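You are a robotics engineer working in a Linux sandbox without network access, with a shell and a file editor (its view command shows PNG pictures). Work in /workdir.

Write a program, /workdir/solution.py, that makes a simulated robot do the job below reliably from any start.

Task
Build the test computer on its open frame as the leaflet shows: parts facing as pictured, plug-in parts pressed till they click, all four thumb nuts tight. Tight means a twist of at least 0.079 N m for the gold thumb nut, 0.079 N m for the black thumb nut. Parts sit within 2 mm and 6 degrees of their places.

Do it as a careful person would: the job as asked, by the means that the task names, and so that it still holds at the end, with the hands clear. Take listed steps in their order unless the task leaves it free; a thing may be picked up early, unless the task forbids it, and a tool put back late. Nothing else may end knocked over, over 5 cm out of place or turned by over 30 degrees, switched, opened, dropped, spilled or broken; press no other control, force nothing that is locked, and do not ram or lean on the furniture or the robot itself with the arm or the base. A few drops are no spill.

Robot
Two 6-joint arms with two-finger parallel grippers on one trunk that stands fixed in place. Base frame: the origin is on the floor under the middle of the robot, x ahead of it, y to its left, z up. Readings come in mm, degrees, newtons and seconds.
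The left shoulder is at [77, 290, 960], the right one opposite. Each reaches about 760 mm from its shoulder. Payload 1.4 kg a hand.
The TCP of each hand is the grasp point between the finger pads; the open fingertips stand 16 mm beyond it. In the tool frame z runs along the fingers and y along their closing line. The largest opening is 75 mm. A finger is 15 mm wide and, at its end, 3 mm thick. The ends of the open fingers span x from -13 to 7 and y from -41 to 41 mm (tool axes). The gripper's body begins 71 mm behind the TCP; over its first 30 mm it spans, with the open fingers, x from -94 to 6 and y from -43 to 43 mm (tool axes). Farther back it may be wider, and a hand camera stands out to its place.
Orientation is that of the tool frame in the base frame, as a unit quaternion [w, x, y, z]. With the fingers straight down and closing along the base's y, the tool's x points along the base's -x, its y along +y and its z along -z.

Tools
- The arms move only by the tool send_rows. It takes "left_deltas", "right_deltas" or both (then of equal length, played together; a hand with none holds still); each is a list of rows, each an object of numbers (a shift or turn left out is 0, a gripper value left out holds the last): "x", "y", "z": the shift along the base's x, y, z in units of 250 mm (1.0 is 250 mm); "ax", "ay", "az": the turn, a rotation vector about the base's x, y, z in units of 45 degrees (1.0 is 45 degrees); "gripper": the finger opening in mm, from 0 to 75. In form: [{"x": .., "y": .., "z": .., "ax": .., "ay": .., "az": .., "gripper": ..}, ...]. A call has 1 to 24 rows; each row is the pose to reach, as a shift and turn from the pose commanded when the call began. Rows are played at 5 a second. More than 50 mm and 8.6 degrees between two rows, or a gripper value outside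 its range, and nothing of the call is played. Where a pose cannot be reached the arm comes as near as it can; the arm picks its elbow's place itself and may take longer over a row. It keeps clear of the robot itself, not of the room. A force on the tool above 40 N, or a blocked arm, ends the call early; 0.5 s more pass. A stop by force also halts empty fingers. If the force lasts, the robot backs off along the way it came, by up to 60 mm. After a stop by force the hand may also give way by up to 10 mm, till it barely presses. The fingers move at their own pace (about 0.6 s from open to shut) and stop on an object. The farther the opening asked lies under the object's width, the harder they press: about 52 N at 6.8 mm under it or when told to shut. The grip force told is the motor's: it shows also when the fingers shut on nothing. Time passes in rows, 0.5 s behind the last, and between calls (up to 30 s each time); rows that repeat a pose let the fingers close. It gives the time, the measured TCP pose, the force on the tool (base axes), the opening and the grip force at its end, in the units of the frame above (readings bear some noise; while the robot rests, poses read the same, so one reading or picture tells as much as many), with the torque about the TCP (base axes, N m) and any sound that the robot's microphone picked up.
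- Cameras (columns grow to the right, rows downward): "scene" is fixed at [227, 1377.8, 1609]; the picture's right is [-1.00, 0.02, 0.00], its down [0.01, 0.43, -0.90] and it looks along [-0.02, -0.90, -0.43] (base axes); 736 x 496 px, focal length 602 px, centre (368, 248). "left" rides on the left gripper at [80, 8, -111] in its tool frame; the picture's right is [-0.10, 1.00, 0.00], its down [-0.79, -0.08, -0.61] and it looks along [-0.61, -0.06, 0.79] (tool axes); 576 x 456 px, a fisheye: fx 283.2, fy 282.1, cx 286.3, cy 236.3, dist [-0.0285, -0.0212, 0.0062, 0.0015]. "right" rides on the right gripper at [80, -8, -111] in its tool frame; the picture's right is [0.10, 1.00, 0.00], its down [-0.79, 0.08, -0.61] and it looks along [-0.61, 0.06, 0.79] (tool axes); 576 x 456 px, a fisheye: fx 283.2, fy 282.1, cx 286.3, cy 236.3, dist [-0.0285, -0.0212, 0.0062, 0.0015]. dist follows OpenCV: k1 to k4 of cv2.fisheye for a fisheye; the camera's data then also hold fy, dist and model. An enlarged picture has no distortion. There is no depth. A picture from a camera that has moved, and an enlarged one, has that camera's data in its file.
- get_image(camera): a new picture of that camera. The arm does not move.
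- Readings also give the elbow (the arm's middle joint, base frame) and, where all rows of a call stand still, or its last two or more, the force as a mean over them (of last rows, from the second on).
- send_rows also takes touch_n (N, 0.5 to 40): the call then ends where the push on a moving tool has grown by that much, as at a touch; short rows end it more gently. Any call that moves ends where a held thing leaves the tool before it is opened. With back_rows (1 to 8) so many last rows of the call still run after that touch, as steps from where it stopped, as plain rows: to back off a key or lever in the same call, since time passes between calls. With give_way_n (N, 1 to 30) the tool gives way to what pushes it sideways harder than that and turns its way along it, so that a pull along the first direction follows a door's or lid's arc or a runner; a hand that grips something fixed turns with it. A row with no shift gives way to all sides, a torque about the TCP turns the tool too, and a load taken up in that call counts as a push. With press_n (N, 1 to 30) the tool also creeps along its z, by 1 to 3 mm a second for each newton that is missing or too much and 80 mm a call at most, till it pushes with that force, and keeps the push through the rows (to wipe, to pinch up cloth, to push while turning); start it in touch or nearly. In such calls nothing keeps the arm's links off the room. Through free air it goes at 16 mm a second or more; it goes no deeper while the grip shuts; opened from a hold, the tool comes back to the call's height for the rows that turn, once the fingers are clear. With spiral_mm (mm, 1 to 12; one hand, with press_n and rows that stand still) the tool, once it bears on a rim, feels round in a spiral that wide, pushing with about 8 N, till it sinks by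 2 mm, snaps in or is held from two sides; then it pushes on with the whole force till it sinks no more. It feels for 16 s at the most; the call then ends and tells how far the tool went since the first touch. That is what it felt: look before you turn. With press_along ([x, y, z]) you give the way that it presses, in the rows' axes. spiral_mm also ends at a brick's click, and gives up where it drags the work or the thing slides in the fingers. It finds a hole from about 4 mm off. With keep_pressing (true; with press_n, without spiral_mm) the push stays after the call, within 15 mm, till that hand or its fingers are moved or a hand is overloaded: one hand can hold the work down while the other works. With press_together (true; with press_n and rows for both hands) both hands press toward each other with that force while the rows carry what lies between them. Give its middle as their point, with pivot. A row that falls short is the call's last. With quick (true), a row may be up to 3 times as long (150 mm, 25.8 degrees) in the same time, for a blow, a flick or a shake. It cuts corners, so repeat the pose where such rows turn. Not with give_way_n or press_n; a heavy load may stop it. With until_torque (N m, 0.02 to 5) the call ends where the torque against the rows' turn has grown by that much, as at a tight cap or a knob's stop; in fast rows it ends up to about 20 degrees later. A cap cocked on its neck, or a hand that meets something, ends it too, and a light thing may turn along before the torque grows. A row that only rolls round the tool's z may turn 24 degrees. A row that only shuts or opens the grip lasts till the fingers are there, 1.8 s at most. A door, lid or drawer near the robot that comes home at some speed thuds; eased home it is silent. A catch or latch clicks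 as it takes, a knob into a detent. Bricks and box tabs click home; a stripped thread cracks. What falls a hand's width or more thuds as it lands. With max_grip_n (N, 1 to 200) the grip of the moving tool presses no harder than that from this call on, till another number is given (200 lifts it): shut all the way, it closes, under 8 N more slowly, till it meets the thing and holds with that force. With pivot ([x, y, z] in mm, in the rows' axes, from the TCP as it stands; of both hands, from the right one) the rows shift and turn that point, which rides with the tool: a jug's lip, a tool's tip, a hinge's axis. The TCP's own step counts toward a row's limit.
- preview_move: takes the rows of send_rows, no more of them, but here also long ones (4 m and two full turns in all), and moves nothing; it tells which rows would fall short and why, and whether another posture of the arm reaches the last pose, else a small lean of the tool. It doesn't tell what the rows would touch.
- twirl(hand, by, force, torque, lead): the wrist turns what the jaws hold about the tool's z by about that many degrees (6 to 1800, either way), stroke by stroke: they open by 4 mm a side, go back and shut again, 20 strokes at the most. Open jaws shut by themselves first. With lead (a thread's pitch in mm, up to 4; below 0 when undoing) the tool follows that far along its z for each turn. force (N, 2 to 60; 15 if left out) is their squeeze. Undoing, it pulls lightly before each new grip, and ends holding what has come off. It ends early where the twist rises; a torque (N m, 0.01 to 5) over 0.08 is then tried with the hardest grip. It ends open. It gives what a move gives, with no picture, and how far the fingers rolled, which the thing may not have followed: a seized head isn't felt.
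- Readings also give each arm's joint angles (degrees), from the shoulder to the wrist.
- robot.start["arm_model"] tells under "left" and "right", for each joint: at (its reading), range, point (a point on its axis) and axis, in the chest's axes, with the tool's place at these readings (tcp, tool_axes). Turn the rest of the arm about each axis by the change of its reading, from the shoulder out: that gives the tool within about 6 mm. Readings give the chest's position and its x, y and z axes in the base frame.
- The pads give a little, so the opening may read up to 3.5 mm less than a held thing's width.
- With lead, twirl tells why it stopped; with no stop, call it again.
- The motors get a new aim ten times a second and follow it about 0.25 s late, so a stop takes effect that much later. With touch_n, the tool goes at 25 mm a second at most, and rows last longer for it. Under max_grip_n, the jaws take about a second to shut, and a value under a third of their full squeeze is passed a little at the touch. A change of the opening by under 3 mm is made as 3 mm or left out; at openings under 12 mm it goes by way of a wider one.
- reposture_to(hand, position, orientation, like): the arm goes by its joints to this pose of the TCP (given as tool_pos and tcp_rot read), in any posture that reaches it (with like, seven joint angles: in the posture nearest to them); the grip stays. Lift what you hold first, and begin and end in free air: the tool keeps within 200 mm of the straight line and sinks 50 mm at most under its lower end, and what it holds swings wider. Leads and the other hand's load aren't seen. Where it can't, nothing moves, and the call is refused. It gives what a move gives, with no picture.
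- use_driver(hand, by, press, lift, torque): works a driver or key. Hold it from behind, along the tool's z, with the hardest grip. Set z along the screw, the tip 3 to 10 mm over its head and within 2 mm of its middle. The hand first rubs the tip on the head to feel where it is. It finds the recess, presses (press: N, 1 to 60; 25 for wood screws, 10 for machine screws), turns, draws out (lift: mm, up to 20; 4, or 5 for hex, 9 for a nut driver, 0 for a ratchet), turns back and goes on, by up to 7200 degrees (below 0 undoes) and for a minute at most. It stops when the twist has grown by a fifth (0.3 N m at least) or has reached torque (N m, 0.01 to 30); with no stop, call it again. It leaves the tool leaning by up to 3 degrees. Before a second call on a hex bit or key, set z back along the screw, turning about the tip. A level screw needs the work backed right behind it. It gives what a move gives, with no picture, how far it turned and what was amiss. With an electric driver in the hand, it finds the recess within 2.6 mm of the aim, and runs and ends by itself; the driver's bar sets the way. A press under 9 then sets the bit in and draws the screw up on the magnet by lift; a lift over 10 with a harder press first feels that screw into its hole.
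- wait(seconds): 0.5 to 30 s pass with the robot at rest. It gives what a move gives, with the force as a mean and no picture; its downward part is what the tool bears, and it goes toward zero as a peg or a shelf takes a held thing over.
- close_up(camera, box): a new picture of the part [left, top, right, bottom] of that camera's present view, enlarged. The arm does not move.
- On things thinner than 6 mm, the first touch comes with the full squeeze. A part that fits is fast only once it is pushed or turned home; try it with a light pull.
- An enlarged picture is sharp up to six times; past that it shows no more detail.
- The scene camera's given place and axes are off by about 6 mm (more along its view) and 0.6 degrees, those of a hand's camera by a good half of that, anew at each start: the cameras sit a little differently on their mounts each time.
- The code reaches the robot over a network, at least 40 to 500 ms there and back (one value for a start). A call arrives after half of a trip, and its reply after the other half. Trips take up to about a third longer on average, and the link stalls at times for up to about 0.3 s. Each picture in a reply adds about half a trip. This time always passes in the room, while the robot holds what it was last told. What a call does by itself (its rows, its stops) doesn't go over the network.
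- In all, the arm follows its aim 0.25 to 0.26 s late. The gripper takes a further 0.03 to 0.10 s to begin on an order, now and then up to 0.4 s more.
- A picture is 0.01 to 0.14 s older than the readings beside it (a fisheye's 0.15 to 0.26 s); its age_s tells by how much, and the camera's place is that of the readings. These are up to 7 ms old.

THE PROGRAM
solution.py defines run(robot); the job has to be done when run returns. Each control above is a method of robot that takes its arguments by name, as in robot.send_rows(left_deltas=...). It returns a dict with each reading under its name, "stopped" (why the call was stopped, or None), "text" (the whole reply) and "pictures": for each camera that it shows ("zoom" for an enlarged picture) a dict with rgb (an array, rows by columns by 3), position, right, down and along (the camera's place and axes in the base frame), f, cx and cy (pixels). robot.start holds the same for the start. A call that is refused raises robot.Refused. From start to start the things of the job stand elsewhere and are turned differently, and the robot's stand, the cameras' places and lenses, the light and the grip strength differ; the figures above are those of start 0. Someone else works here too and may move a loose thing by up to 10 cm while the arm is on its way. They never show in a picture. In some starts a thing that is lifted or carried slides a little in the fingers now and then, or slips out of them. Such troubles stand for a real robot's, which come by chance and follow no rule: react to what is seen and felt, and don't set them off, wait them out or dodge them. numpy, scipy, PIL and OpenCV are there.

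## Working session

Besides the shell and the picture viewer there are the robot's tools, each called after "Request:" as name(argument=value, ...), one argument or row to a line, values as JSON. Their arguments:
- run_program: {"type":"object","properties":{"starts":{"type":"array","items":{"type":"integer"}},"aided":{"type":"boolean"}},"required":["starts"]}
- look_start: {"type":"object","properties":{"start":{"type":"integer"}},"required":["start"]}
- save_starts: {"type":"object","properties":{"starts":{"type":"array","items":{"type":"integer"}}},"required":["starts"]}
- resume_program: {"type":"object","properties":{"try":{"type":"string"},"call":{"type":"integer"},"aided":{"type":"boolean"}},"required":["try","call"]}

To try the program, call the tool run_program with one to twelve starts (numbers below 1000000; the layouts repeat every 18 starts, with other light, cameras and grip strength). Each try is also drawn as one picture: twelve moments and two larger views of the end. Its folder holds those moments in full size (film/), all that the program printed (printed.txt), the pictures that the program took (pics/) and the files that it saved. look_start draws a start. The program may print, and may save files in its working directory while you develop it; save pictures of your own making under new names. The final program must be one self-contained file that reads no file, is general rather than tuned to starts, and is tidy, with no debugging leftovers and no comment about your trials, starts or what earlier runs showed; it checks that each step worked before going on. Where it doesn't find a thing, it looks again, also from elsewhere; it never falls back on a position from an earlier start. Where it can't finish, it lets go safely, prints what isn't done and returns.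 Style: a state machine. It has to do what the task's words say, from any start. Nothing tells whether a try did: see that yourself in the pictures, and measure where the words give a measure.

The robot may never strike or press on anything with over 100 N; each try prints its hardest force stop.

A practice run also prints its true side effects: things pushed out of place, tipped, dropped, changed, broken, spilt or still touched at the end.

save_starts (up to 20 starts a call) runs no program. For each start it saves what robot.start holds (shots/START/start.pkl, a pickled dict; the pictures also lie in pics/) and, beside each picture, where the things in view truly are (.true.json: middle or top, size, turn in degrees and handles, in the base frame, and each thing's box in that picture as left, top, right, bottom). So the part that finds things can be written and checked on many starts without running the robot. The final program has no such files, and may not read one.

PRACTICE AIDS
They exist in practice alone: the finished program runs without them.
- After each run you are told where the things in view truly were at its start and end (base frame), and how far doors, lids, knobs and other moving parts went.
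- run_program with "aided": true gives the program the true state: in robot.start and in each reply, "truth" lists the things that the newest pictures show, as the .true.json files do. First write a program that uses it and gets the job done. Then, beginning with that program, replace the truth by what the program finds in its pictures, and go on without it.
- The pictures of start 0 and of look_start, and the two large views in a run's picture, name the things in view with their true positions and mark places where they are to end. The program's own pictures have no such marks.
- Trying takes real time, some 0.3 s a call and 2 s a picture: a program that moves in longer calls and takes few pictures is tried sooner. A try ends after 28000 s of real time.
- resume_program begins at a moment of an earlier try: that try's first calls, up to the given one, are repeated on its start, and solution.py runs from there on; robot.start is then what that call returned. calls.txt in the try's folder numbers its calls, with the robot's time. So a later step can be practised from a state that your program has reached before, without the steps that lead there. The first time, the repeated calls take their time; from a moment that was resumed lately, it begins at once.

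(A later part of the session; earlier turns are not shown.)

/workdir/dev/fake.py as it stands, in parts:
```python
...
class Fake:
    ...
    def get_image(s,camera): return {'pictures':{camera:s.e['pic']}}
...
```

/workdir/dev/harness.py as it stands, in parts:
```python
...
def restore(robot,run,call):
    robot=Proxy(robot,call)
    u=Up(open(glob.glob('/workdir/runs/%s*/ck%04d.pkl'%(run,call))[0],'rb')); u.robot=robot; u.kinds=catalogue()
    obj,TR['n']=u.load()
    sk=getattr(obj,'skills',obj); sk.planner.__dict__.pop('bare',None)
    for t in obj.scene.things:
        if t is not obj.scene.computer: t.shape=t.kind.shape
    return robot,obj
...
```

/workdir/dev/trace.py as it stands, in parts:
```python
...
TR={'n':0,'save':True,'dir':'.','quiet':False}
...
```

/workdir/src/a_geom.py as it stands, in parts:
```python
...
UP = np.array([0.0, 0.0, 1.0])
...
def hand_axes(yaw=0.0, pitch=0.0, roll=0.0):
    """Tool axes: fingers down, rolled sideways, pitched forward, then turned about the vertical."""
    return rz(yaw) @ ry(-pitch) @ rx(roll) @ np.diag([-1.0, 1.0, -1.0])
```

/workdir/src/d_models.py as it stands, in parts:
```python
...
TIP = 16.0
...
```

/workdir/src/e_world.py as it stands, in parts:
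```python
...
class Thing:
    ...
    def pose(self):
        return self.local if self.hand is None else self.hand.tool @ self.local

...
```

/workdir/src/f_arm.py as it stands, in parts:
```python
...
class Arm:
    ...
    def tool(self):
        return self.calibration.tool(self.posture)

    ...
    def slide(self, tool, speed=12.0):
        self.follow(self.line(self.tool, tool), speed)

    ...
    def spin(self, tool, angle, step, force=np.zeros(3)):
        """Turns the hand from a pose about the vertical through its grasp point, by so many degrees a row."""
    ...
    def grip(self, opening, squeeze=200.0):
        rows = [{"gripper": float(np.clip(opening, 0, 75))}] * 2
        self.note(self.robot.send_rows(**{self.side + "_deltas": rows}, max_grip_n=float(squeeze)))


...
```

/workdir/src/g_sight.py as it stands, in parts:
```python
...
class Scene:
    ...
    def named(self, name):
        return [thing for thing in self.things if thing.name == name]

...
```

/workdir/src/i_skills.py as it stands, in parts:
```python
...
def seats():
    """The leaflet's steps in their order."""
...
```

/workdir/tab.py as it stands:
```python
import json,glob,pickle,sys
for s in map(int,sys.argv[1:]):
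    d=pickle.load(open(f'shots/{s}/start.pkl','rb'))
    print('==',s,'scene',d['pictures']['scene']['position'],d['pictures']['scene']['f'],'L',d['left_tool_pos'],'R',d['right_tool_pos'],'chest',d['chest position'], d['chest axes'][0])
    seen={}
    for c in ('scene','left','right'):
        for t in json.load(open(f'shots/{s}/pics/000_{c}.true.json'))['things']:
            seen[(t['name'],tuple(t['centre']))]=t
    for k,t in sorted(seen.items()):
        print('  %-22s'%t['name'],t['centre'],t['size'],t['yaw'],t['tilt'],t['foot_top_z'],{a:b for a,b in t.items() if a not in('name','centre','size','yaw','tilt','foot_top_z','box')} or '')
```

```bash
cd /workdir && cat src/h_plan.py && cat dev/harness.py dev/trace.py dev/y2.py dev/y3.py dev/y4.py mk.py
```

```text
# ------------------------------------------------------------------ clearance

def sheet(corners, step):
    """Points spread over a quadrilateral."""
    a, b, c, d = np.array(corners, float)
    rows = np.linspace(0, 1, math.ceil(max(norm(d - a), norm(c - b)) / step) + 1)
    ends = [(a + share * (d - a), b + share * (c - b)) for share in rows]
    return np.vstack([np.linspace(first, last, math.ceil(norm(last - first) / step) + 1) for first, last in ends])


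def skin(solid, step):
    """Points spread over the sides of a solid."""
    under, over = np.split(solid.corners, 2)
    sides = [(under[k - 1], under[k], over[k], over[k - 1]) for k in range(len(under))]
    points = np.vstack([sheet(side, step) for side in sides + ([under, over] if len(under) == 4 else [])])
    return points[spaced(points, range(len(points)), step / 2, len(points))]


class Glove:
    """Points on a shut hand, with the way each moves as it opens and the extra margin that it needs."""

    def __init__(self):
        groups = []
        for side in (1, -1):
            for k, (first, second) in enumerate(zip(FINGER_LEVELS, FINGER_LEVELS[1:])):
                for face in (2, 3):
                    corners = [(x, side * ring[face], ring[0]) for ring, xs in ((first, (first[1], 6.6)), (second, (6.6, second[1])))
                               for x in xs]
                    groups.append((sheet(corners, 5.0 + 5 * k), side, k * (face - 2)))
            groups.append((sheet([(x, side * 25, z) for x, z in ((-94, -52), (7, -52), (7, -66), (-94, -66))], 14), side, 2))
        groups += [(skin(solid, 20.0), 0, 3) for solid in hand_body()]
        self.points = np.vstack([points for points, _, _ in groups])
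        self.sides = np.concatenate([np.full(len(points), side) for points, side, _ in groups])
        self.extras = np.concatenate([np.full(len(points), extra) for points, _, extra in groups])
        self.few = np.unique(np.r_[ConvexHull(self.points + np.outer(self.sides, (0, 15, 0))).vertices])

    def at(self, tools, openings, chosen=slice(None)):
        spread = np.multiply.outer(np.asarray(openings) / 2, self.sides[chosen])
        return placed(tools, self.points[chosen]) + spread[..., None] * tools[..., None, :3, 1]


GLOVE = Glove()


class Relief:
    """The heights of a scene on a millimetre grid, widened by growing margins."""

    CORNER, SIZE = np.array([150, -750]), np.array([850, 1500])
    WIDER, HIGHER = (1, 3, 5, 8, 12, 17), np.array([0.6, 1.0, 1.2, 4.0, 8.0, 12.0])
    GAPS = np.array([2.7, 4.7, 6.7])

    def __init__(self, things, base=None):
        self.plain = np.full(self.SIZE, BENCH_TOP - 200, np.float32) if base is None else base.plain.copy()
        for shape, frame in things:
            for solid in shape.solids:
                self.stamp(solid, frame)

    def maps(self):
        maps, heights = [], self.plain
        for step in range(1, self.WIDER[-1] + 1):
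            heights = cv2.dilate(heights, cv2.getStructuringElement(cv2.MORPH_RECT if step % 2 else cv2.MORPH_CROSS, (3, 3)))
            if step in self.WIDER:
                maps.append(heights + np.float32(self.HIGHER[len(maps)]))
        return np.stack(maps)

    def stamp(self, solid, frame):
        corners = apply(frame, solid.corners)[:, :2] - self.CORNER
        low, high = (np.clip(limit, 0, self.SIZE).astype(int) for limit in (corners.min(0), corners.max(0) + 2))
        normals = solid.normals @ frame[:3, :3].T
        offsets = solid.offsets + normals @ frame[:3, 3] + 0.5 * np.hypot(normals[:, 0], normals[:, 1])
        x, y = (np.arange(a, b) + corner for a, b, corner in zip(low, high, self.CORNER))
        rise = np.where(np.abs(normals[:, 2]) < 1e-5, 1e-5, normals[:, 2])
        bounds = (offsets - np.multiply.outer(x, normals[:, 0])[:, None] - np.multiply.outer(y, normals[:, 1])) / rise
        top, bottom = bounds[..., rise > 0].min(-1), bounds[..., rise < 0].max(-1)
        patch = self.plain[low[0]:high[0], low[1]:high[1]]
        np.maximum(patch, np.where(top >= bottom, top, -np.inf), out=patch)

    def cells(self, points):
        return tuple(np.moveaxis(np.clip(np.rint(points[..., :2] - self.CORNER), 0, self.SIZE - 1).astype(int), -1, 0))

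    def heights(self, points):
        return self.plain[self.cells(points)]

    def clear(self, points, margins):
        return (points[..., 2] >= self.maps[(np.minimum(margins, len(self.WIDER) - 1), *self.cells(points))]).all(-1)

    def room(self, tools, widths):
        """For each hand pose, the widest of the finger gaps that is clear from above; -1 for none."""
        room, left = np.full(len(tools), -1), np.arange(len(tools))
        for grade, finger_gap in enumerate(self.GAPS):
            for chosen in (GLOVE.few, slice(None)):
                fits = [self.clear(GLOVE.at(tools[part], np.minimum(widths[part] + 2 * finger_gap, 75), chosen),
                                   GLOVE.extras[chosen] + grade) for part in np.array_split(left, len(left) // 2000 + 1)]
                left = left[np.concatenate(fits)]
            room[left] = grade
        return room


# --------------------------------------------------------------------- grasps

class Grasps:
    """Tool poses in a thing's own frame, with the widths that the fingers meet and a cost for each."""

    def __init__(self, frames, widths, costs):
        self.frames, self.widths, self.costs = np.array(frames), np.array(widths, float), np.array(costs, float)

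    def some(self, chosen):
        return Grasps(self.frames[chosen], self.widths[chosen], self.costs[chosen])


def grasps_at(pinch, kind):
    """Frame, width and cost of the ways to put the pads on two faces."""
    face = np.array([np.cross(UP, pinch.across), UP])
    half = pinch.size / 2
    pad = np.array([(x, z) for z in np.arange(0.5, 27, 1.0) for x in np.arange(6.1, -5.9 - 0.87 * z, -1.0)])
    anchors = [np.zeros(2)] + [sign * half * axis * 0.7 for axis in np.eye(2)[half > 26] for sign in (1, -1)]
    for anchor, angle in itertools.product(anchors, np.radians(np.arange(0, 360, 15))):
        way = np.array([math.sin(angle), -math.cos(angle)])
        behind = (half + np.sign(way) * anchor) / (np.abs(way) + 1e-9)
        entry = int(behind[1] <= behind[0])
        for bite, flip in itertools.product(pinch.bites, (1, -1)):
            axes = np.c_[np.cross(flip * pinch.across, way @ face), flip * pinch.across, way @ face]
            tip = anchor + way * ((bite - 6.3 * abs(way[1 - entry])) / abs(way[entry]) - behind[entry])
            touching = tip + np.outer(pad[:, 0], face @ axes[:, 0]) - np.outer(pad[:, 1], way)
            touching = touching[(np.abs(touching) <= half).all(1)]
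            if bite < pinch.size[entry] + 3 and len(touching) >= 30:
                arm = norm(face @ (kind.centre - pinch.middle) - touching.mean(0))
                cost = (14 + 0.12 * arm * kind.weight + 0.08 * arm) / math.sqrt(min(len(touching), 300))
                yield pose(pinch.middle + (tip - TIP * way) @ face, axes), pinch.width, cost


@functools.lru_cache(maxsize=None)
def grasps_of(kind):
    """The grasps that the hand can slip over the thing along its fingers."""
    grasps = Grasps(*zip(*(grasp for pinch in kind.pinches for grasp in grasps_at(pinch, kind))))
    good = np.ones(len(grasps.frames), bool)
    for back in (0, 12, 26, 45):
        points = GLOVE.at(grasps.frames @ pose((0, 0, -back)), grasps.widths + 2 * Relief.GAPS[0])
        near = ((points > kind.shape.low - 8) & (points < kind.shape.high + 8)).all(-1) & good[:, None]
        owner, spot = np.nonzero(near)
        for part in np.array_split(np.arange(len(owner)), len(owner) // 5000 + 1):
            touch = kind.shape.distance(points[owner[part], spot[part]]) < 0.4 + 2.0 * GLOVE.extras[spot[part]]
            good[owner[part][touch]] = False
    return grasps.some(good)


def hands_apart(first, second):
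    """Whether two hands keep clear of each other, for all pairs out of two sets of grasps."""
    grid, corner, step = hand_field()
    result = np.zeros((len(first.frames), len(second.frames)), bool)
    points = GLOVE.at(second.frames, second.widths + 14, slice(None, None, 3))
    for k, (frame, width) in enumerate(zip(first.frames, first.widths)):
        local = apply(inverse(frame), points)
        local[..., 1] = np.abs(local[..., 1]) - (width / 2 + 7) * (local[..., 2] > -66)
        cells = np.clip(np.rint((local - corner) / step), 0, np.array(grid.shape) - 1).astype(int)
        result[k] = (grid[tuple(np.moveaxis(cells, -1, 0))] > 7.0 + 3.0 * GLOVE.extras[::3]).all(1)
    return result


@functools.lru_cache(maxsize=None)
def hand_field():
    """Distances from a shut hand on a grid."""
    corner, step = np.array([-140.0, -60.0, -240.0]), 4.0
    cells = np.stack(np.meshgrid(np.arange(72), np.arange(40), np.arange(76), indexing="ij"), -1)
    shape = hand_shape(0.0)
    return np.array([shape.distance(corner + step * layer.reshape(-1, 3)) for layer in cells]).reshape(72, 40, 76), corner, step


# ---------------------------------------------------------------------- routes

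class Move:
    """What to do next with a thing: the arm, its grasp, the thing's pose and the opening to come or go with."""

    def __init__(self, action, arm, grasp, width, place, opening, cost):
        self.action, self.arm, self.grasp, self.width = action, arm, grasp, width
        self.place, self.opening, self.cost = place, opening, cost


class Planner:
    """Finds the cheapest way to bring a thing to a goal, regrasping it on the bench or in the air where needed."""

    REGRASP, HANDOVER = 12.0, 10.0

    def __init__(self, scene):
        self.scene, self.arms = scene, scene.arms

    def bare(self):
        return Relief([(self.scene.bench.shape, self.scene.bench.pose)])

    def relief(self, *without, extra=()):
        things = [(thing.shape, thing.pose) for thing in self.scene.placed() if thing.hand is None and thing not in without]
        return Relief([*things, *extra], self.bare)

    def reach_costs(self, arm, tools):
        """How awkward tool poses are for an arm; infinite where it can't take them."""
        room = arm.calibration.leeway(tools)
        wrist = tools[..., :3, 3] - tools[..., :3, :3] @ WRIST_TO_TCP
        camera = placed(tools, np.array([[95.0, 0.0, -120.0]]))[..., 0, :]
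        good = (room > 1.0) & (np.minimum(wrist[..., 0], camera[..., 0]) > 170)
        return np.where(good, 16.0 / (np.maximum(room, 0) + 2.0), np.inf)

    def standing_costs(self, grasps, places, relief, upright=1.0):
        """Cost and finger room for each place, arm and grasp, for a thing that is taken or left from above."""
        tools = places[:, None] @ grasps.frames
        costs = np.full((len(places), 2, len(grasps.frames)), np.inf)
        where = np.nonzero(tools[..., 2, 2] < -0.4)
        tools = tools[where]
        above = tools.copy()
        above[:, 2, 3] += 25.0
        reach = np.array([np.where(arm.calibration.leeway(above) > -2, self.reach_costs(arm, tools), np.inf) for arm in self.arms])
        room = np.full(len(tools), -1)
        useful = np.isfinite(reach).any(0)
        room[useful] = relief.room(tools[useful], grasps.widths[where[1]][useful])
        tilt = np.degrees(np.arccos(-np.maximum(tools[:, 2, 2], -1)))
        costs[where[0], :, where[1]] = (reach + np.array([2.5, 0.8, 0.0, np.inf])[room] + upright * (tilt / 35) ** 2).T
        rooms = np.zeros((len(places), len(grasps.frames)), int)
        rooms[where] = room
        return costs, rooms

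    def free_spots(self, relief, radius, count, banned=None):
        """Places on the bare mat with room for a thing, near the arms and spread out."""
        heights = relief.plain if banned is None else np.maximum(relief.plain, banned.plain)
        bare = np.abs(heights - BENCH_TOP) < 1.0
        space = cv2.distanceTransform(bare.astype(np.uint8), cv2.DIST_L2, 5)[::10, ::10]
        cells = np.argwhere(space > radius + 8)
        points = np.c_[cells * 10 + Relief.CORNER, np.full(len(cells), BENCH_TOP)]
        distance = np.min([np.linalg.norm(points[:, :2] - arm.chain.base[:2], axis=1) for arm in self.arms], axis=0)
        score = np.abs(distance - 420) - 3.0 * np.minimum(space[tuple(cells.T)] - radius, 35) + 0.15 * np.abs(points[:, 1])
        return points[spaced(points, np.argsort(score), 70.0, count)]

    def bench_places(self, kind, relief, rests, banned=None):
        spots = self.free_spots(relief, 0.8 * kind.shape.radius, 5, banned)
        return np.array([pose(spot, rz(yaw)) @ rest for spot in spots for rest in rests
                         for yaw in range(0, 360 // kind.repeats + 1 if abs(rest[2, 2]) > 0.99 else 360, 45)]).reshape(-1, 4, 4)

    def air_places(self, kind):
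        count = 400
        random = np.random.default_rng(1)
        places = np.tile(np.eye(4), (count, 1, 1))
        places[:, :3, :3] = Rotation.random(count, random_state=1).as_matrix()
        middles = random.uniform((370, -50, 935), (470, 50, 965), (count, 3))
        places[:, :3, 3] = middles - places[:, :3, :3] @ kind.shape.middle
        return places

    def air_costs(self, grasps, places):
        """Cost for each place, arm and grasp of holding a thing in the air with the hand on its own side."""
        tools = places[:, None] @ grasps.frames
        costs = np.full((len(places), 2, len(grasps.frames)), np.inf)
        for k, arm in enumerate(self.arms):
            where = np.nonzero((tools[..., 2, 2] < -0.15) & (arm.chain.mirror * tools[..., 1, 2] < -0.1))
            costs[where[0], k, where[1]] = self.reach_costs(arm, tools[where]) + 1.0 + tools[where][:, 2, 2] + np.where(
                arm.calibration.leeway(tools[where] @ pose((0, 0, -60))) > 3, 0, np.inf)
        return costs

    def plan(self, thing, goal, shunned=()):
        """The next move for a thing on the bench or in a hand, or None."""
        grasps, relief = grasps_of(thing.kind), self.relief()
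        if thing.hand is None:
            start, rooms = self.standing_costs(grasps, thing.pose[None], relief)
            start = start[0] + grasps.costs + self.penalties(grasps, shunned)
        else:
            grasps = Grasps([inverse(thing.local), *grasps.frames], [thing.width, *grasps.widths], [0.0, *grasps.costs])
            start = np.full((2, len(grasps.frames)), np.inf)
            start[self.arms.index(thing.hand), 0] = 0.0
        if not np.isfinite(start).any():
            return None
        stations = [("finish", *goal.options(self, thing, grasps))]
        ahead = {"finish": stations[0][2]}
        if (start + ahead["finish"].min(0, initial=np.inf)).min() > goal.good_enough:
            stations += self.detours(thing, grasps, start, ahead, shunned)
        totals = [ahead[action] + start for action, *_ in stations]
        choice = int(np.argmin([total.min(initial=np.inf) for total in totals]))
        if not np.isfinite(totals[choice]).any():
            return None
        action, places, _, leaving = stations[choice]
        place, side, index = np.unravel_index(totals[choice].argmin(), totals[choice].shape)
        cost, width = totals[choice].min(), grasps.widths[index]
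        if thing.hand is None:
            return Move("pick", self.arms[side], grasps.frames[index], width, thing.pose, width + 2 * Relief.GAPS[rooms[0, index]], cost)
        if action == "hand over":
            index = leaving[place, side, index]
            width = grasps.widths[index]
            return Move(action, self.arms[1 - side], grasps.frames[index], width, places[place], width + 16, cost)
        return Move(action, self.arms[side], grasps.frames[index], width, places[place], width + 2 * Relief.GAPS[leaving[place, index]], cost)

    def penalties(self, grasps, shunned):
        """Makes grasps dearer that are like ones that have failed."""
        result = np.zeros((2, len(grasps.frames)))
        for arm, frame in shunned:
            near = np.linalg.norm(grasps.frames[:, :3, 3] - frame[:3, 3], axis=1) < 12
            result[self.arms.index(arm)] += 3.0 * (near & (np.einsum("kij,ij->k", grasps.frames[:, :3, :3], frame[:3, :3]) > 2.9))
        return result

    def detours(self, thing, grasps, start, ahead, shunned):
        """Adds the costs to the goal by way of the bench and of the other hand."""
        kind, relief = thing.kind, self.relief(thing)
        taking = grasps.costs + self.penalties(grasps, shunned)
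        taking[:, 0] += np.inf if thing.hand is not None else 0.0
        spots = self.bench_places(kind, relief, kind.rests)
        standing, rooms = self.standing_costs(grasps, spots, relief)
        meetings = self.air_places(kind)
        holding = self.air_costs(grasps, meetings) if kind.shape.radius > 25 else np.zeros((0, 2, len(grasps.frames)))
        partners = np.zeros(holding.shape, int)
        apart = hands_apart(grasps, grasps) if len(holding) else None
        value = ahead["finish"].min(0, initial=np.inf)
        for _ in range(4):
            ahead["put down"] = standing + (standing + taking + value).min((1, 2), keepdims=True) + self.REGRASP
            ahead["hand over"] = np.full(holding.shape, np.inf)
            for place, side in itertools.product(range(len(holding)), (0, 1)):
                onward = holding[place, 1 - side] + taking[1 - side] + value[1 - side]
                givers, takers = np.flatnonzero(np.isfinite(holding[place, side])), np.flatnonzero(np.isfinite(onward))
                if len(givers) and len(takers):
                    pairs = np.where(apart[np.ix_(givers, takers)], onward[takers], np.inf)
                    ahead["hand over"][place, side, givers] = holding[place, side, givers] + pairs.min(1) + self.HANDOVER
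                    partners[place, side, givers] = takers[pairs.argmin(1)]
            value = np.min([costs.min(0, initial=np.inf) for costs in ahead.values()], axis=0)
            if np.isfinite(start + value).any():
                break
        return [("put down", spots, standing, rooms), ("hand over", meetings, holding, partners)]

    # ---- ways through the air

    def lifted(self, arm, q, height):
        """Joint positions on the way straight up to a height, as far as the joints allow."""
        tool = arm.calibration.tool(Posture(q, np.zeros(6)))
        return [q] if height < tool[2, 3] + 2 else [q, *arm.line(tool, raised(tool, height - tool[2, 3]))]

    def passes(self, arm, first, last, relief):
        """Whether the hand and its load get from one posture to another with room to spare."""
        count = math.ceil(np.abs(last - first).max() / 1.5) + 1
        tools = np.array([arm.calibration.tool(Posture(q, np.zeros(6))) for q in np.linspace(first, last, count + 1)])
        points = GLOVE.at(tools, np.full(len(tools), arm.opening))
        if arm.load is not None:
            points = np.concatenate([points, placed(tools @ arm.load.local, arm.load.kind.skin)], axis=1)
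        if not relief.clear(points, np.full(points.shape[1], 5)).all():
            return False
        other = self.arms[arm is self.arms[0]]
        obstacles = [(hand_shape(75.0), other.tool)] + ([(other.load.shape, other.load.pose)] if other.load else [])
        for shape, frame in obstacles:
            local = apply(inverse(frame), points[:, ::2].reshape(-1, 3))
            local = local[np.linalg.norm(local - shape.middle, axis=1) < shape.radius + 12]
            if len(local) and shape.distance(local).min() < 6.0:
                return False
        return True

    def way(self, arm, q):
        """Joint positions that lead to q: up, across and down."""
        relief = self.relief()
        for height in BENCH_TOP + np.arange(40, 330, 35):
            rise, fall = self.lifted(arm, arm.goal, height), self.lifted(arm, q, height)
            for between in ([], [arm.resting]):
                stops = [rise[-1], *between, fall[-1]]
                if (not between or height > BENCH_TOP + 220) and all(self.passes(arm, a, b, relief) for a, b in zip(stops, stops[1:])):
                    return rise[1:] + between + fall[::-1]
        raise Trouble(f"no free way for the {arm.side} arm")
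import io, sys, types
class Proxy:
    def __init__(s,robot,n=0): s._r=robot; s.n=n; s.start=robot.start; s.Refused=robot.Refused
    def __getattr__(s,name):
        if name.startswith('_'): raise AttributeError(name)
        f=getattr(s._r,name)
        def g(**k):
            s.n+=1; r=f(**k); s.last=r
            h=[l for l in r.get('text','').splitlines() if l.startswith('heard')]
            if h or r.get('stopped') or 'out of reach' in r.get('text',''): print('   #%d %s %s %s'%(s.n,name,h,r.get('stopped')),[l for l in r['text'].splitlines() if 'reach' in l or 'body' in l])
            return r
        return g
G=globals()
class Pk(pickle.Pickler):
    def persistent_id(s,o):
        if isinstance(o,Proxy): return 'robot'
        if isinstance(o,type) and G.get(o.__name__) is o and o.__module__==G['__name__']: return 'class:'+o.__name__
        if 'Kind' in G and isinstance(o,Kind) and getattr(o,'key',None): return 'kind:'+o.key
        if isinstance(o,np.ndarray) and o.size>200000: return 'none'
        if isinstance(o,Relief): return 'none'
class Up(pickle.Unpickler):
    def persistent_load(s,p):
        if p=='robot': return s.robot
        if p=='none': return None
        if p.startswith('kind:'): return s.kinds[p[5:]]
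        return G[p[6:]]
def save(robot,obj,tag=''):
    for n,k in obj.scene.kinds.items(): k.key=n
    with open('ck%04d.pkl'%robot.n,'wb') as f: Pk(f).dump((obj,TR['n']))
    print('== checkpoint',robot.n,tag)
def restore(robot,run,call):
    robot=Proxy(robot,call)
    u=Up(open(glob.glob('/workdir/runs/%s*/ck%04d.pkl'%(run,call))[0],'rb')); u.robot=robot; u.kinds=catalogue()
    obj,TR['n']=u.load()
    sk=getattr(obj,'skills',obj); sk.planner.__dict__.pop('bare',None)
    for t in obj.scene.things:
        if t is not obj.scene.computer: t.shape=t.kind.shape
    return robot,obj
import glob
def where(scene):
    for t in scene.things: print('  %-14s'%t.name,None if t.local is None else ((t.middle-scene.bench.pose[:3,3]).round(1).tolist(),round(heading(t.pose)),round(lean(t.pose))),t.seen)
def rel(K,thing,local):
    d=inverse(K.scene.computer.pose@local)@thing.pose; return 'rel %s %s'%(d[:3,3].round(2),turn_of(d).round(1))
def snap(K,A,points,margin=20):
    v=K.scene.zoom(A,points,margin); TR['n']+=1; cv2.imwrite('m%03d.jpg'%TR['n'],np.clip(v.rgb,0,255).astype(np.uint8)[::-1,::-1,::-1]); print('snap',TR['n'])
import pickle, time, os
np.set_printoptions(linewidth=200,suppress=True,precision=2)
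TR={'n':0,'save':True,'dir':'.','quiet':False}
def overlay(view,things,others=(),most=1500):
    im=np.ascontiguousarray(np.clip(view.rgb,0,255).astype(np.uint8))
    for k,(sh,T) in enumerate(things):
        o=Outline(view,sh,T,others,most)
        for p,w in zip(view.project(apply(T,o.points)),o.weight):
            cv2.circle(im,(int(round(p[0]*8)),int(round(p[1]*8))),6,(255,0,255) if w==1 else (255,255,0) if w>.5 else (0,255,255),-1,cv2.LINE_AA,3)
    return im
def trace(what,*a):
    if what in('measure','identify'):
        name,m,good,view,scene=a; TR['n']+=1
        if not TR['quiet']: print('%03d %s %-13s %s q%.2f s%.2f c%.2f n%d su%.1f tw%s @%s'%(TR['n'],what[:4],name,'ok ' if good else 'BAD',m.quality,m.support,m.colours,m.count,m.surprise,m.twist.round(1),m.frame[:3,3].round(1)))
        if TR['save']:
            im=overlay(view,[(m.shape,m.frame)],m.others)[::-1,::-1].copy()
            cv2.putText(im,'%d %s %.2f'%(TR['n'],name,m.quality),(4,18),0,.6,(0,255,0) if good else (255,0,0),2)
            cv2.imwrite(os.path.join(TR['dir'],'m%03d.jpg'%TR['n']),im[...,::-1],[cv2.IMWRITE_JPEG_QUALITY,88])
    elif not TR['quiet']: print(what,*[np.round(x,2) if isinstance(x,(np.ndarray,float)) else x for x in a])
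def run(robot):
    robot=Proxy(robot); S=Scene(robot); K=Skills(S); t=time.time()
    for A in S.arms: K.park(A)
    for A in S.arms:
        for o in OUTLOOKS: K.look_from(A,o,True)
    where(S); print(time.time()-t); save(robot,K)
    thing=S.named('mainboard')[0]; seat=seats()[0]; seat.computer=S.computer
    t=time.time(); m=K.planner.plan(thing,seat); print('plan',time.time()-t,m and (m.action,m.arm.side,m.cost,m.opening,(thing.pose@m.grasp).round(2)))
    print(K.pick(m,thing)); save(robot,K)
    m=K.planner.plan(thing,seat); print(m and m.action)
    K.hover(m.arm,thing,seat.local,seat.rim+2.5); save(robot,K)
def rel(K,thing,local):
    d=inverse(K.scene.computer.pose@local)@thing.pose; return 'rel %s %s'%(d[:3,3].round(2),turn_of(d).round(1))
def run(robot):
    robot,K=restore(robot,'025_start10',80); S=K.scene; A=S.arms[0]; thing=A.load; SE=seats()
    for s in SE: s.computer=S.computer
    seat=SE[0]
    print(K.enter(A,thing,seat.local,seat.rim))
    A.slide(raised(S.computer.pose@seat.local,-1.5)@inverse(thing.local),2.5); print(K.miss(thing,S.computer.pose@seat.local),A.force)
    K.bear_down(A,thing,S.computer.pose@seat.local,5.0); K.ease(A)
    K.let_go(A,38); K.withdraw(A); A.grip(75)
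    K.sight_in(A,thing,S.computer.pose@seat.local); print(rel(K,thing,seat.local))
    K.join(thing,seat.local); save(robot,K)
    seat=SE[1]
    ms=[(K.planner.plan(t,seat),t) for t in S.named('gold nut')]
    for m,t in ms: print(m and (m.action,m.arm.side,m.cost,m.opening,(t.pose@m.grasp).round(2)))
    m,thing=min([x for x in ms if x[0]],key=lambda x:x[0].cost)
    print(K.pick(m,thing)); save(robot,K)
    m=K.planner.plan(thing,seat); print(m and m.action); local=inverse(S.computer.pose)@m.place; A=m.arm
    K.hover(A,thing,local,seat.rim+2.5); save(robot,K)
    print(K.enter(A,thing,local,seat.rim))
    K.bear_down(A,thing,S.computer.pose@local,3.0); K.sight_in(A,thing,S.computer.pose@local); print(rel(K,thing,local)); save(robot,K)
    print(A.twirl(by=720,force=15,torque=0.12,lead=0.7)); print(rel(K,thing,local))
    S.zoom(A,apply(thing.pose,thing.shape.corners),20)
def run(robot):
    robot,K=restore(robot,'030_start10',140); S=K.scene; A,B=S.arms; thing=min(S.named('gold nut'),key=lambda t:-t.pose[2,3]); SE=seats(); seat=SE[1]
    local=seat.local; P=lambda: S.computer.pose@local; TR['quiet']=True
    def centre(q6,h):
        p=P()[:3,3]; az=math.degrees(math.atan2(p[1]-300,p[0]-60))
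        return pose(p+UP*(h+TIP),hand_axes(az+q6))
    def state(): return '%s q6 %.1f lag %.2f M %.2f F %s w %.1f g %.1f %s'%((A.tool[:3,3]-P()[:3,3]-UP*TIP).round(1),A.posture.q[5],A.aim[5]-A.posture.q[5],A.moment[2],A.force,A.opening,A.reply['left_gripper_force'],A.heard)
    A.spin(centre(90,9),10,15); t0=time.time()
    for k in range(13):
        A.grip(0,12); a=state(); A.spin(centre(100,8.5),-200,15); print(k,a[:22],'|',state())
        if abs(A.aim[5]-A.posture.q[5])>0.9: break
        A.grip(21); A.spin(centre(-100,8.5),200,20)
    print(time.time()-t0, A.reply['t']); save(robot,K)
    A.grip(21); S.belief.loosen(thing,variances((.1,.1,3,.1,.1,1))); K.sight_in(A,thing,P()); print(rel(K,thing,local))
    A.spin(centre(-100,8.5),200,20); q6=100
    for g in (8,12,18,25,35,200):
        A.grip(0,g); A.spin(centre(q6,8.5),-25,4); q6-=25; print(g,state()); A.note(robot.wait(seconds=1)); print('   ',state()); A.grip(21)
#!/usr/bin/env python3
"""mk.py [dev script] -> solution.py (with trace + harness); mk.py final -> clean build"""
import sys,glob,re
src=''.join(open(f).read() for f in sorted(glob.glob('/workdir/src/*.py')))
if sys.argv[1]=='final':
    out=re.sub(r'(?m)^\s*trace\(.*\)\n','',src)
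else:
    out=src+'\n'+open('/workdir/dev/trace.py').read()+open('/workdir/dev/harness.py').read()+open(sys.argv[1]).read()
    for a in sys.argv[2:]: out+='\n'+a
compile(out,'solution.py','exec'); open('/workdir/solution.py','w').write(out)
```

```bash
cd /workdir
cat > dev/y5.py <<'EOF'
def run(robot):
    robot,K=restore(robot,'031_start10',193); S=K.scene; A,B=S.arms; thing=min(S.named('gold nut'),key=lambda t:-t.pose[2,3]); SE=seats(); seat=SE[1]
    local=seat.local; P=lambda: S.computer.pose@local; TR['quiet']=True
    def centre(q6,h):
        p=P()[:3,3]; az=math.degrees(math.atan2(p[1]-300,p[0]-60))
        return pose(p+UP*(h+TIP),hand_axes(az+q6))
    def state(): return '%s q6 %.1f lag %.2f M %s F %s w %.1f g %.1f %s'%((A.tool[:3,3]-P()[:3,3]-UP*TIP).round(1),A.posture.q[5],A.aim[5]-A.posture.q[5],A.moment,A.force,A.opening,A.reply['left_gripper_force'],A.heard)
    print(state())
    A.grip(21); A.slide(centre(-100,8.5)); A.spin(centre(-100,8.5),200,20); q6=100
    A.spin(centre(q6,8.5),-10,4); q6-=10; print('free',state())
    for g in (8,12,18,25,35,200):
        A.grip(0,g); print(g,state())
        for k in range(2):
            A.spin(centre(q6,8.5),-12,4); q6-=12; print('   ',state())
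        A.grip(21); print('  open',state())
EOF
./mk.py dev/y5.py
```

```text
(no output)
```

Request:
resume_program(
  try="031_start10",
  call=193,
)

```text
start 10: the program ran to its end; ended at 395 s after 31 calls; force stops 0; side effects: none; picture: runs/032_start10/film.png
truly, at the start (base frame, mm): open test frame middle [507.0, 146.0, 756.0], turned -88.0 degrees; bare mainboard middle [515.0, 395.0, 776.0], turned -90.0 degrees; desktop processor middle [365.0, 455.0, 758.0], turned -90.0 degrees; contact frame middle [365.0, 360.0, 759.0], turned -90.0 degrees; gold thumb nut middle [434.0, 0.0, 747.0], turned -12.0 degrees; black thumb nut middle [321.0, 263.0, 747.0], turned -99.0 degrees; purple memory module middle [349.0, -110.0, 760.0], turned -90.0 degrees; gold thumb nut middle [364.0, 230.0, 747.0], turned -158.0 degrees; black thumb nut middle [362.0, 23.0, 747.0], turned 85.0 degrees; purple memory module middle [390.0, -110.0, 760.0], turned -90.0 degrees; chipset heat sink middle [312.0, 23.0, 749.0], turned -159.0 degrees; start button module middle [341.0, 128.0, 748.0], turned -52.0 degrees; plug-in power module middle [370.0, -227.0, 763.0], turned -90.0 degrees; tower cooler middle [577.0, -315.0, 767.0], turned 15.0 degrees; cooler fan middle [507.0, -39.0, 784.0], turned -54.0 degrees; slim graphics card middle [515.0, -230.0, 783.0], turned -90.0 degrees
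truly, at the end (base frame, mm): open test frame middle [507.0, 146.0, 756.0], turned -88.0 degrees; bare mainboard middle [507.0, 166.0, 777.0], turned -88.0 degrees; desktop processor middle [365.0, 455.0, 758.0], turned -90.0 degrees; contact frame middle [365.0, 360.0, 759.0], turned -90.0 degrees; gold thumb nut middle [434.0, 0.0, 747.0], turned -12.0 degrees; black thumb nut middle [321.0, 263.0, 747.0], turned -99.0 degrees; purple memory module middle [349.0, -110.0, 760.0], turned -90.0 degrees; gold thumb nut middle [426.0, 241.0, 770.0], turned -173.0 degrees; black thumb nut middle [362.0, 23.0, 747.0], turned 85.0 degrees; purple memory module middle [390.0, -110.0, 760.0], turned -90.0 degrees; chipset heat sink middle [312.0, 23.0, 749.0], turned -159.0 degrees; start button module middle [341.0, 128.0, 748.0], turned -52.0 degrees; plug-in power module middle [370.0, -227.0, 763.0], turned -90.0 degrees; tower cooler middle [577.0, -315.0, 767.0], turned 15.0 degrees; cooler fan middle [507.0, -39.0, 784.0], turned -54.0 degrees; slim graphics card middle [515.0, -230.0, 783.0], turned -90.0 degrees
[ 1.  -1.8  7.8] q6 83.1 lag 0.17 M [ 0.01 -0.01 -0.01] F [ 1.  -0.8 -1. ] w 21.3 g 0.1 
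free [-0.8 -0.8  9.5] q6 73.5 lag -0.55 M [ 0.03  0.   -0.02] F [ 0.2 -1.3 -0.3] w 21.3 g 0.1 
8 [-0.1 -1.2  9.4] q6 73.5 lag -0.61 M [0.02 0.05 0.01] F [-1.4  0.6  0.6] w 13.5 g 5.7 
    [-0.  -0.7  9.4] q6 62.1 lag -0.77 M [-0.02  0.03  0.01] F [-0.4  0.6  0.9] w 13.5 g 6.0 
    [ 0.  -0.3  9.3] q6 50.7 lag -0.64 M [ 0.01 -0.01  0.  ] F [-0.3  0.1  0. ] w 13.5 g 7.1 
  open [ 0.4 -0.9  9.1] q6 50.8 lag -0.74 M [-0.02 -0.01  0.02] F [-0.3  0.1  0.3] w 20.5 g 0.0 
12 [ 0.1 -0.6  9.3] q6 50.3 lag -0.23 M [ 0.   -0.04 -0.01] F [0.4 0.1 1.4] w 13.5 g 9.2 
    [-0.5 -0.7  9.2] q6 39.6 lag -0.70 M [-0.03  0.04  0.03] F [-0.7  0.2 -0.3] w 13.3 g 9.6 
    [ 0.  -0.1  9.2] q6 28.9 lag -0.93 M [0.01 0.   0.07] F [ 0.  -0.1  2. ] w 13.5 g 9.2 
  open [-0.2 -0.7  9.2] q6 28.6 lag -0.66 M [-0.04 -0.01  0.  ] F [-0.8 -0.1 -0.8] w 21.3 g 0.1 
18 [-0.4 -0.4  9.4] q6 28.4 lag -0.46 M [ 0.02 -0.01  0.03] F [-0.9  1.8  0.4] w 13.3 g 15.1 
    [-0.3 -0.   9.4] q6 18.0 lag -0.90 M [-0.02  0.    0.03] F [-1.8  0.1 -0.3] w 13.3 g 14.6 
    [-0.2 -0.2  9.2] q6 7.3 lag -1.00 M [-0.05  0.02  0.05] F [-0.2  0.3  1.1] w 13.0 g 14.6 
  open [ 0.4 -0.1  8.9] q6 7.2 lag -0.88 M [-0.02 -0.01  0.03] F [ 0.1 -1.1  0.5] w 21.1 g 0.2 
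25 [-0.1  0.2  9. ] q6 6.7 lag -0.38 M [-0.01 -0.01  0.07] F [1.1 1.1 1. ] w 13.0 g 24.0 
    [-0.  -0.1  8.9] q6 -3.2 lag -1.25 M [ 0.03 -0.04  0.05] F [-1.8 -0.1  0.5] w 13.0 g 23.8 
    [-0.1 -0.   8.8] q6 -14.4 lag -0.77 M [0.02 0.02 0.03] F [ 0.3 -0.6  0. ] w 13.0 g 24.0 
  open [0.1 0.2 8.5] q6 -14.5 lag -0.67 M [-0.03  0.02 -0.01] F [2.6 0.9 0.4] w 21.1 g 0.0 
35 [-0.2  0.2  8.6] q6 -14.6 lag -0.53 M [ 0.1  -0.01  0.  ] F [ 1.1 -0.8  0. ] w 13.0 g 30.5 
    [ 0.3 -0.2  8.6] q6 -24.6 lag -1.36 M [-0.09  0.04  0.09] F [ 1.2 -0.7  0.1] w 13.0 g 30.7 
    [-0.3  0.2  8.5] q6 -35.5 lag -1.33 M [0.   0.02 0.09] F [-0.2 -0.5 -0.1] w 13.0 g 31.1 
  open [0.6 0.2 8.5] q6 -36.2 lag -0.68 M [-0.02  0.    0.06] F [ 1.7 -0.6 -0.3] w 21.1 g 0.1 
200 [ 0.2 -0.3  8.3] q6 -36.5 lag -0.35 M [-0.05  0.03  0.06] F [0.9 1.1 0. ] w 12.7 g 52.2 
    [ 0.2 -0.4  8.2] q6 -46.6 lag -1.30 M [-0.04 -0.05  0.06] F [-1.   0.2 -0.8] w 12.7 g 52.5 
    [0.1 0.  8.2] q6 -57.0 lag -2.06 M [0.   0.08 0.2 ] F [ 1.1 -0.8  0.5] w 12.5 g 52.0 
  open [0.6 0.5 7.7] q6 -58.7 lag -0.35 M [ 0.   -0.02  0.  ] F [1.1 0.1 0. ] w 20.5 g 0.1
```

```bash
cd /workdir && ls runs/031_start10 runs/032_start10 | head -40; tail -5 runs/032_start10/calls.txt; cat runs/031_start10/printed.txt | tail -22; grep -l "turned" runs/031_start10/* 2>/dev/null
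```

```text
runs/031_start10:
calls.txt
ck0193.pkl
film
film.png
m078.jpg
m079.jpg
pics
printed.txt
solution.py

runs/032_start10:
calls.txt
film
film.png
printed.txt
solution.py
220 388.9 s send_rows
221 390.0 s send_rows
222 391.9 s send_rows
223 393.6 s send_rows
224 394.8 s send_rows
  File "<frozen runpy>", line 203, in _run_module_as_main
  File "<frozen runpy>", line 88, in _run_code
  File "solution.py", line 2261, in run
    A.spin(centre(-100,8.5),200,20); q6=100
    ~~~~~~^^^^^^^^^^^^^^^^^^^^^^^^^
  File "solution.py", line 1301, in spin
    self.play([*aims, aims[-1]], quick=step > 8)
    ~~~~~~~~~^^^^^^^^^^^^^^^^^^^^^^^^^^^^^^^^^^^
  File "solution.py", line 1216, in play
    self.note(self.robot.send_rows(**{self.side + "_deltas": rows}, **options))
              ~~~~~~~~~~~~~~~~~~~~^^^^^^^^^^^^^^^^^^^^^^^^^^^^^^^^^^^^^^^^^^^^
  File "solution.py", line 2209, in g
    s.n+=1; r=f(**k); s.last=r
              ~^^^^^
           ~~~~~~~~~~~~^^
Refused: row 1 steps farther than a row can; nothing moved
runs/031_start10/solution.py
```

View /workdir/runs/032_start10/film.png

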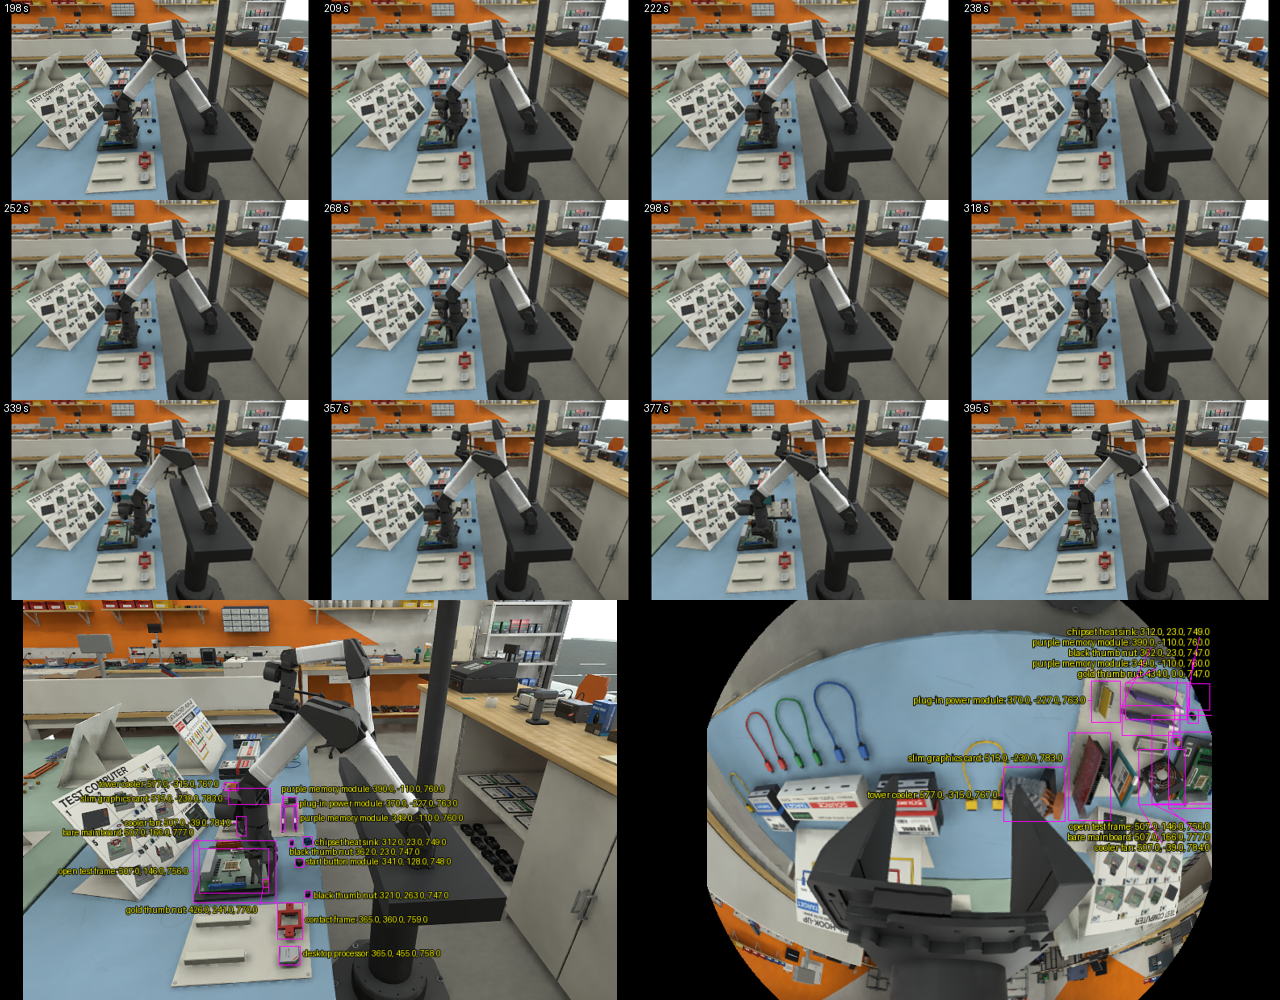

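```bash
cd /workdir && cat > dev/y5.py <<'EOF'
def run(robot):
    robot,K=restore(robot,'031_start10',193); S=K.scene; A,B=S.arms; thing=min(S.named('gold nut'),key=lambda t:-t.pose[2,3]); SE=seats(); seat=SE[1]
    local=seat.local; P=lambda: S.computer.pose@local; TR['quiet']=True
    def centre(q6,h):
        p=P()[:3,3]; az=math.degrees(math.atan2(p[1]-300,p[0]-60))
        return pose(p+UP*(h+TIP),hand_axes(az+q6))
    def truth():
        r=robot.get_image(camera='left'); t=r['truth']
        t=t if isinstance(t,list) else t.get('things',t)
        return [ {k:v for k,v in x.items() if k not in('box','boxes','size')} for x in t if 'gold' in str(x.get('name')) and x['middle'][2]>760]
    def state(): return 'q6 %.1f lag %.2f M %s w %.1f g %.1f %s'%(A.posture.q[5],A.aim[5]-A.posture.q[5],A.moment[2],A.opening,A.reply['left_gripper_force'],A.heard)
    print(state(),truth())
    A.grip(21); A.slide(centre(-100,8.5)); A.spin(centre(-100,8.5),200,20); q6=100
    A.spin(centre(q6,8.5),-10,4); q6-=10; print('free',state())
    for g in (12,25,35,200,200,200,200):
        A.grip(0,g); A.spin(centre(q6,8.5),-25,4); q6-=25; print(g,state(),truth())
        A.grip(21)
    A.spin(centre(q6,8.5),180,20); q6+=180
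    A.grip(0); 
    for k in range(4):
        A.spin(centre(q6,8.5),-45,6); q6-=45; print(g,state(),truth())
    A.grip(21)
EOF
./mk.py dev/y5.py; head -c 900 shots/10/*left*.true.json 2>/dev/null || ls shots/10 shots/10/pics
```

```text
shots/10:
pics
start.pkl

shots/10/pics:
000_left.json
000_left.png
000_left.true.json
000_right.json
000_right.png
000_right.true.json
000_scene.json
000_scene.png
000_scene.true.json
```

Request:
resume_program(
  try="031_start10",
  call=193,
  aided=true,
)

```text
start 10: the program crashed; ended at 333 s after 1 calls; force stops 0; side effects: none; picture: runs/033_start10/film.png
truly, at the start (base frame, mm): open test frame middle [507.0, 146.0, 756.0], turned -88.0 degrees; bare mainboard middle [515.0, 395.0, 776.0], turned -90.0 degrees; desktop processor middle [365.0, 455.0, 758.0], turned -90.0 degrees; contact frame middle [365.0, 360.0, 759.0], turned -90.0 degrees; gold thumb nut middle [434.0, 0.0, 747.0], turned -12.0 degrees; black thumb nut middle [321.0, 263.0, 747.0], turned -99.0 degrees; purple memory module middle [349.0, -110.0, 760.0], turned -90.0 degrees; gold thumb nut middle [364.0, 230.0, 747.0], turned -158.0 degrees; black thumb nut middle [362.0, 23.0, 747.0], turned 85.0 degrees; purple memory module middle [390.0, -110.0, 760.0], turned -90.0 degrees; chipset heat sink middle [312.0, 23.0, 749.0], turned -159.0 degrees; start button module middle [341.0, 128.0, 748.0], turned -52.0 degrees; plug-in power module middle [370.0, -227.0, 763.0], turned -90.0 degrees; tower cooler middle [577.0, -315.0, 767.0], turned 15.0 degrees; cooler fan middle [507.0, -39.0, 784.0], turned -54.0 degrees; slim graphics card middle [515.0, -230.0, 783.0], turned -90.0 degrees
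truly, at the end (base frame, mm): open test frame middle [507.0, 146.0, 756.0], turned -88.0 degrees; bare mainboard middle [507.0, 166.0, 777.0], turned -88.0 degrees; desktop processor middle [365.0, 455.0, 758.0], turned -90.0 degrees; contact frame middle [365.0, 360.0, 759.0], turned -90.0 degrees; gold thumb nut middle [434.0, 0.0, 747.0], turned -12.0 degrees; black thumb nut middle [321.0, 263.0, 747.0], turned -99.0 degrees; purple memory module middle [349.0, -110.0, 760.0], turned -90.0 degrees; gold thumb nut middle [426.0, 241.0, 770.0], turned -160.0 degrees; black thumb nut middle [362.0, 23.0, 747.0], turned 85.0 degrees; purple memory module middle [390.0, -110.0, 760.0], turned -90.0 degrees; chipset heat sink middle [312.0, 23.0, 749.0], turned -159.0 degrees; start button module middle [341.0, 128.0, 748.0], turned -52.0 degrees; plug-in power module middle [370.0, -227.0, 763.0], turned -90.0 degrees; tower cooler middle [577.0, -315.0, 767.0], turned 15.0 degrees; cooler fan middle [507.0, -39.0, 784.0], turned -54.0 degrees; slim graphics card middle [515.0, -230.0, 783.0], turned -90.0 degrees
Traceback (most recent call last):
  File "solution.py", line 2258, in run
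    print(state(),truth())
                  ~~~~~^^
  File "solution.py", line 2256, in truth
    return [ {k:v for k,v in x.items() if k not in('box','boxes','size')} for x in t if 'gold' in str(x.get('name')) and x['middle'][2]>760]
                                                                                                                         ~^^^^^^^^^^
KeyError: 'middle'
```

```bash
cd /workdir && head -c 700 shots/10/pics/000_left.true.json; grep -n "middle" tab.py | head -3
```

```text
{"time_s": 0.0, "things": [{"name": "open test frame", "centre": [507.0, 146.0, 756.0], "size": [238.0, 198.0, 33.0], "yaw": -88.0, "tilt": 0, "foot_top_z": [740.0, 773.0], "box": [248, 203, 393, 294]}, {"name": "bare mainboard", "centre": [515.0, 395.0, 776.0], "size": [170.0, 170.0, 32.0], "yaw": -90.0, "tilt": 0, "foot_top_z": [760.0, 792.0], "box": [411, 220, 491, 293]}, {"name": "desktop processor", "centre": [365.0, 455.0, 758.0], "size": [40.0, 40.0, 5.0], "yaw": -90.0, "tilt": 0, "foot_top_z": [756.0, 761.0], "box": [478, 179, 501, 203]}, {"name": "contact frame", "centre": [365.0, 360.0, 759.0], "size": [102.0, 54.0, 7.0], "yaw": -90.0, "tilt": 0, "foot_top_z": [756.0, 763.0], "box"
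```

```bash
cd /workdir && python3 - <<'EOF'
s=open('dev/y5.py').read()
a=s.index("        return [ {k:v"); b=s.index("\n",a)
s=s[:a]+"        return [x['yaw'] for x in t if 'gold' in x['name'] and x['centre'][2]>760]"+s[b:]
open('dev/y5.py','w').write(s)
EOF
./mk.py dev/y5.py
```

```text
(no output)
```

Request:
resume_program(
  try="031_start10",
  call=193,
  aided=true,
)

```text
start 10: the program ran to its end; ended at 411 s after 47 calls; force stops 0; side effects: none; picture: runs/034_start10/film.png
truly, at the start (base frame, mm): open test frame middle [507.0, 146.0, 756.0], turned -88.0 degrees; bare mainboard middle [515.0, 395.0, 776.0], turned -90.0 degrees; desktop processor middle [365.0, 455.0, 758.0], turned -90.0 degrees; contact frame middle [365.0, 360.0, 759.0], turned -90.0 degrees; gold thumb nut middle [434.0, 0.0, 747.0], turned -12.0 degrees; black thumb nut middle [321.0, 263.0, 747.0], turned -99.0 degrees; purple memory module middle [349.0, -110.0, 760.0], turned -90.0 degrees; gold thumb nut middle [364.0, 230.0, 747.0], turned -158.0 degrees; black thumb nut middle [362.0, 23.0, 747.0], turned 85.0 degrees; purple memory module middle [390.0, -110.0, 760.0], turned -90.0 degrees; chipset heat sink middle [312.0, 23.0, 749.0], turned -159.0 degrees; start button module middle [341.0, 128.0, 748.0], turned -52.0 degrees; plug-in power module middle [370.0, -227.0, 763.0], turned -90.0 degrees; tower cooler middle [577.0, -315.0, 767.0], turned 15.0 degrees; cooler fan middle [507.0, -39.0, 784.0], turned -54.0 degrees; slim graphics card middle [515.0, -230.0, 783.0], turned -90.0 degrees
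truly, at the end (base frame, mm): open test frame middle [507.0, 146.0, 756.0], turned -88.0 degrees; bare mainboard middle [507.0, 166.0, 777.0], turned -88.0 degrees; desktop processor middle [365.0, 455.0, 758.0], turned -90.0 degrees; contact frame middle [365.0, 360.0, 759.0], turned -90.0 degrees; gold thumb nut middle [434.0, 0.0, 747.0], turned -12.0 degrees; black thumb nut middle [321.0, 263.0, 747.0], turned -99.0 degrees; purple memory module middle [349.0, -110.0, 760.0], turned -90.0 degrees; gold thumb nut middle [426.0, 241.0, 770.0], turned 176.0 degrees; black thumb nut middle [362.0, 23.0, 747.0], turned 85.0 degrees; purple memory module middle [390.0, -110.0, 760.0], turned -90.0 degrees; chipset heat sink middle [312.0, 23.0, 749.0], turned -159.0 degrees; start button module middle [341.0, 128.0, 748.0], turned -52.0 degrees; plug-in power module middle [370.0, -227.0, 763.0], turned -90.0 degrees; tower cooler middle [577.0, -315.0, 767.0], turned 15.0 degrees; cooler fan middle [507.0, -39.0, 784.0], turned -54.0 degrees; slim graphics card middle [515.0, -230.0, 783.0], turned -90.0 degrees
q6 83.1 lag 0.17 M -0.01 w 21.3 g 0.1  [-160.0]
free q6 73.3 lag -0.43 M -0.01 w 21.3 g 0.2 
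12 q6 50.1 lag -1.00 M 0.02 w 13.3 g 15.1  [-160.0]
25 q6 27.4 lag -1.28 M 0.1 w 13.0 g 23.1  [-163.0]
35 q6 4.9 lag -1.26 M 0.07 w 12.7 g 30.1  [-165.0]
200 q6 -16.5 lag -2.23 M 0.27 w 12.7 g 52.3  [179.0]
200 q6 -39.1 lag -2.30 M 0.22 w 12.7 g 51.9  [179.0]
200 q6 -63.0 lag -1.68 M 0.2 w 12.5 g 51.8  [178.0]
200 q6 -88.0 lag -0.98 M 0.05 w 12.7 g 52.5  [178.0]
200 q6 37.3 lag -2.04 M 0.25 w 12.7 g 51.3  [177.0]
200 q6 -3.9 lag -1.38 M 0.08 w 12.7 g 51.9  [177.0]
200 q6 -43.5 lag -2.54 M 0.29 w 12.7 g 51.9  [176.0]
200 q6 -87.4 lag -1.53 M 0.1 w 12.7 g 51.3  [176.0]
```

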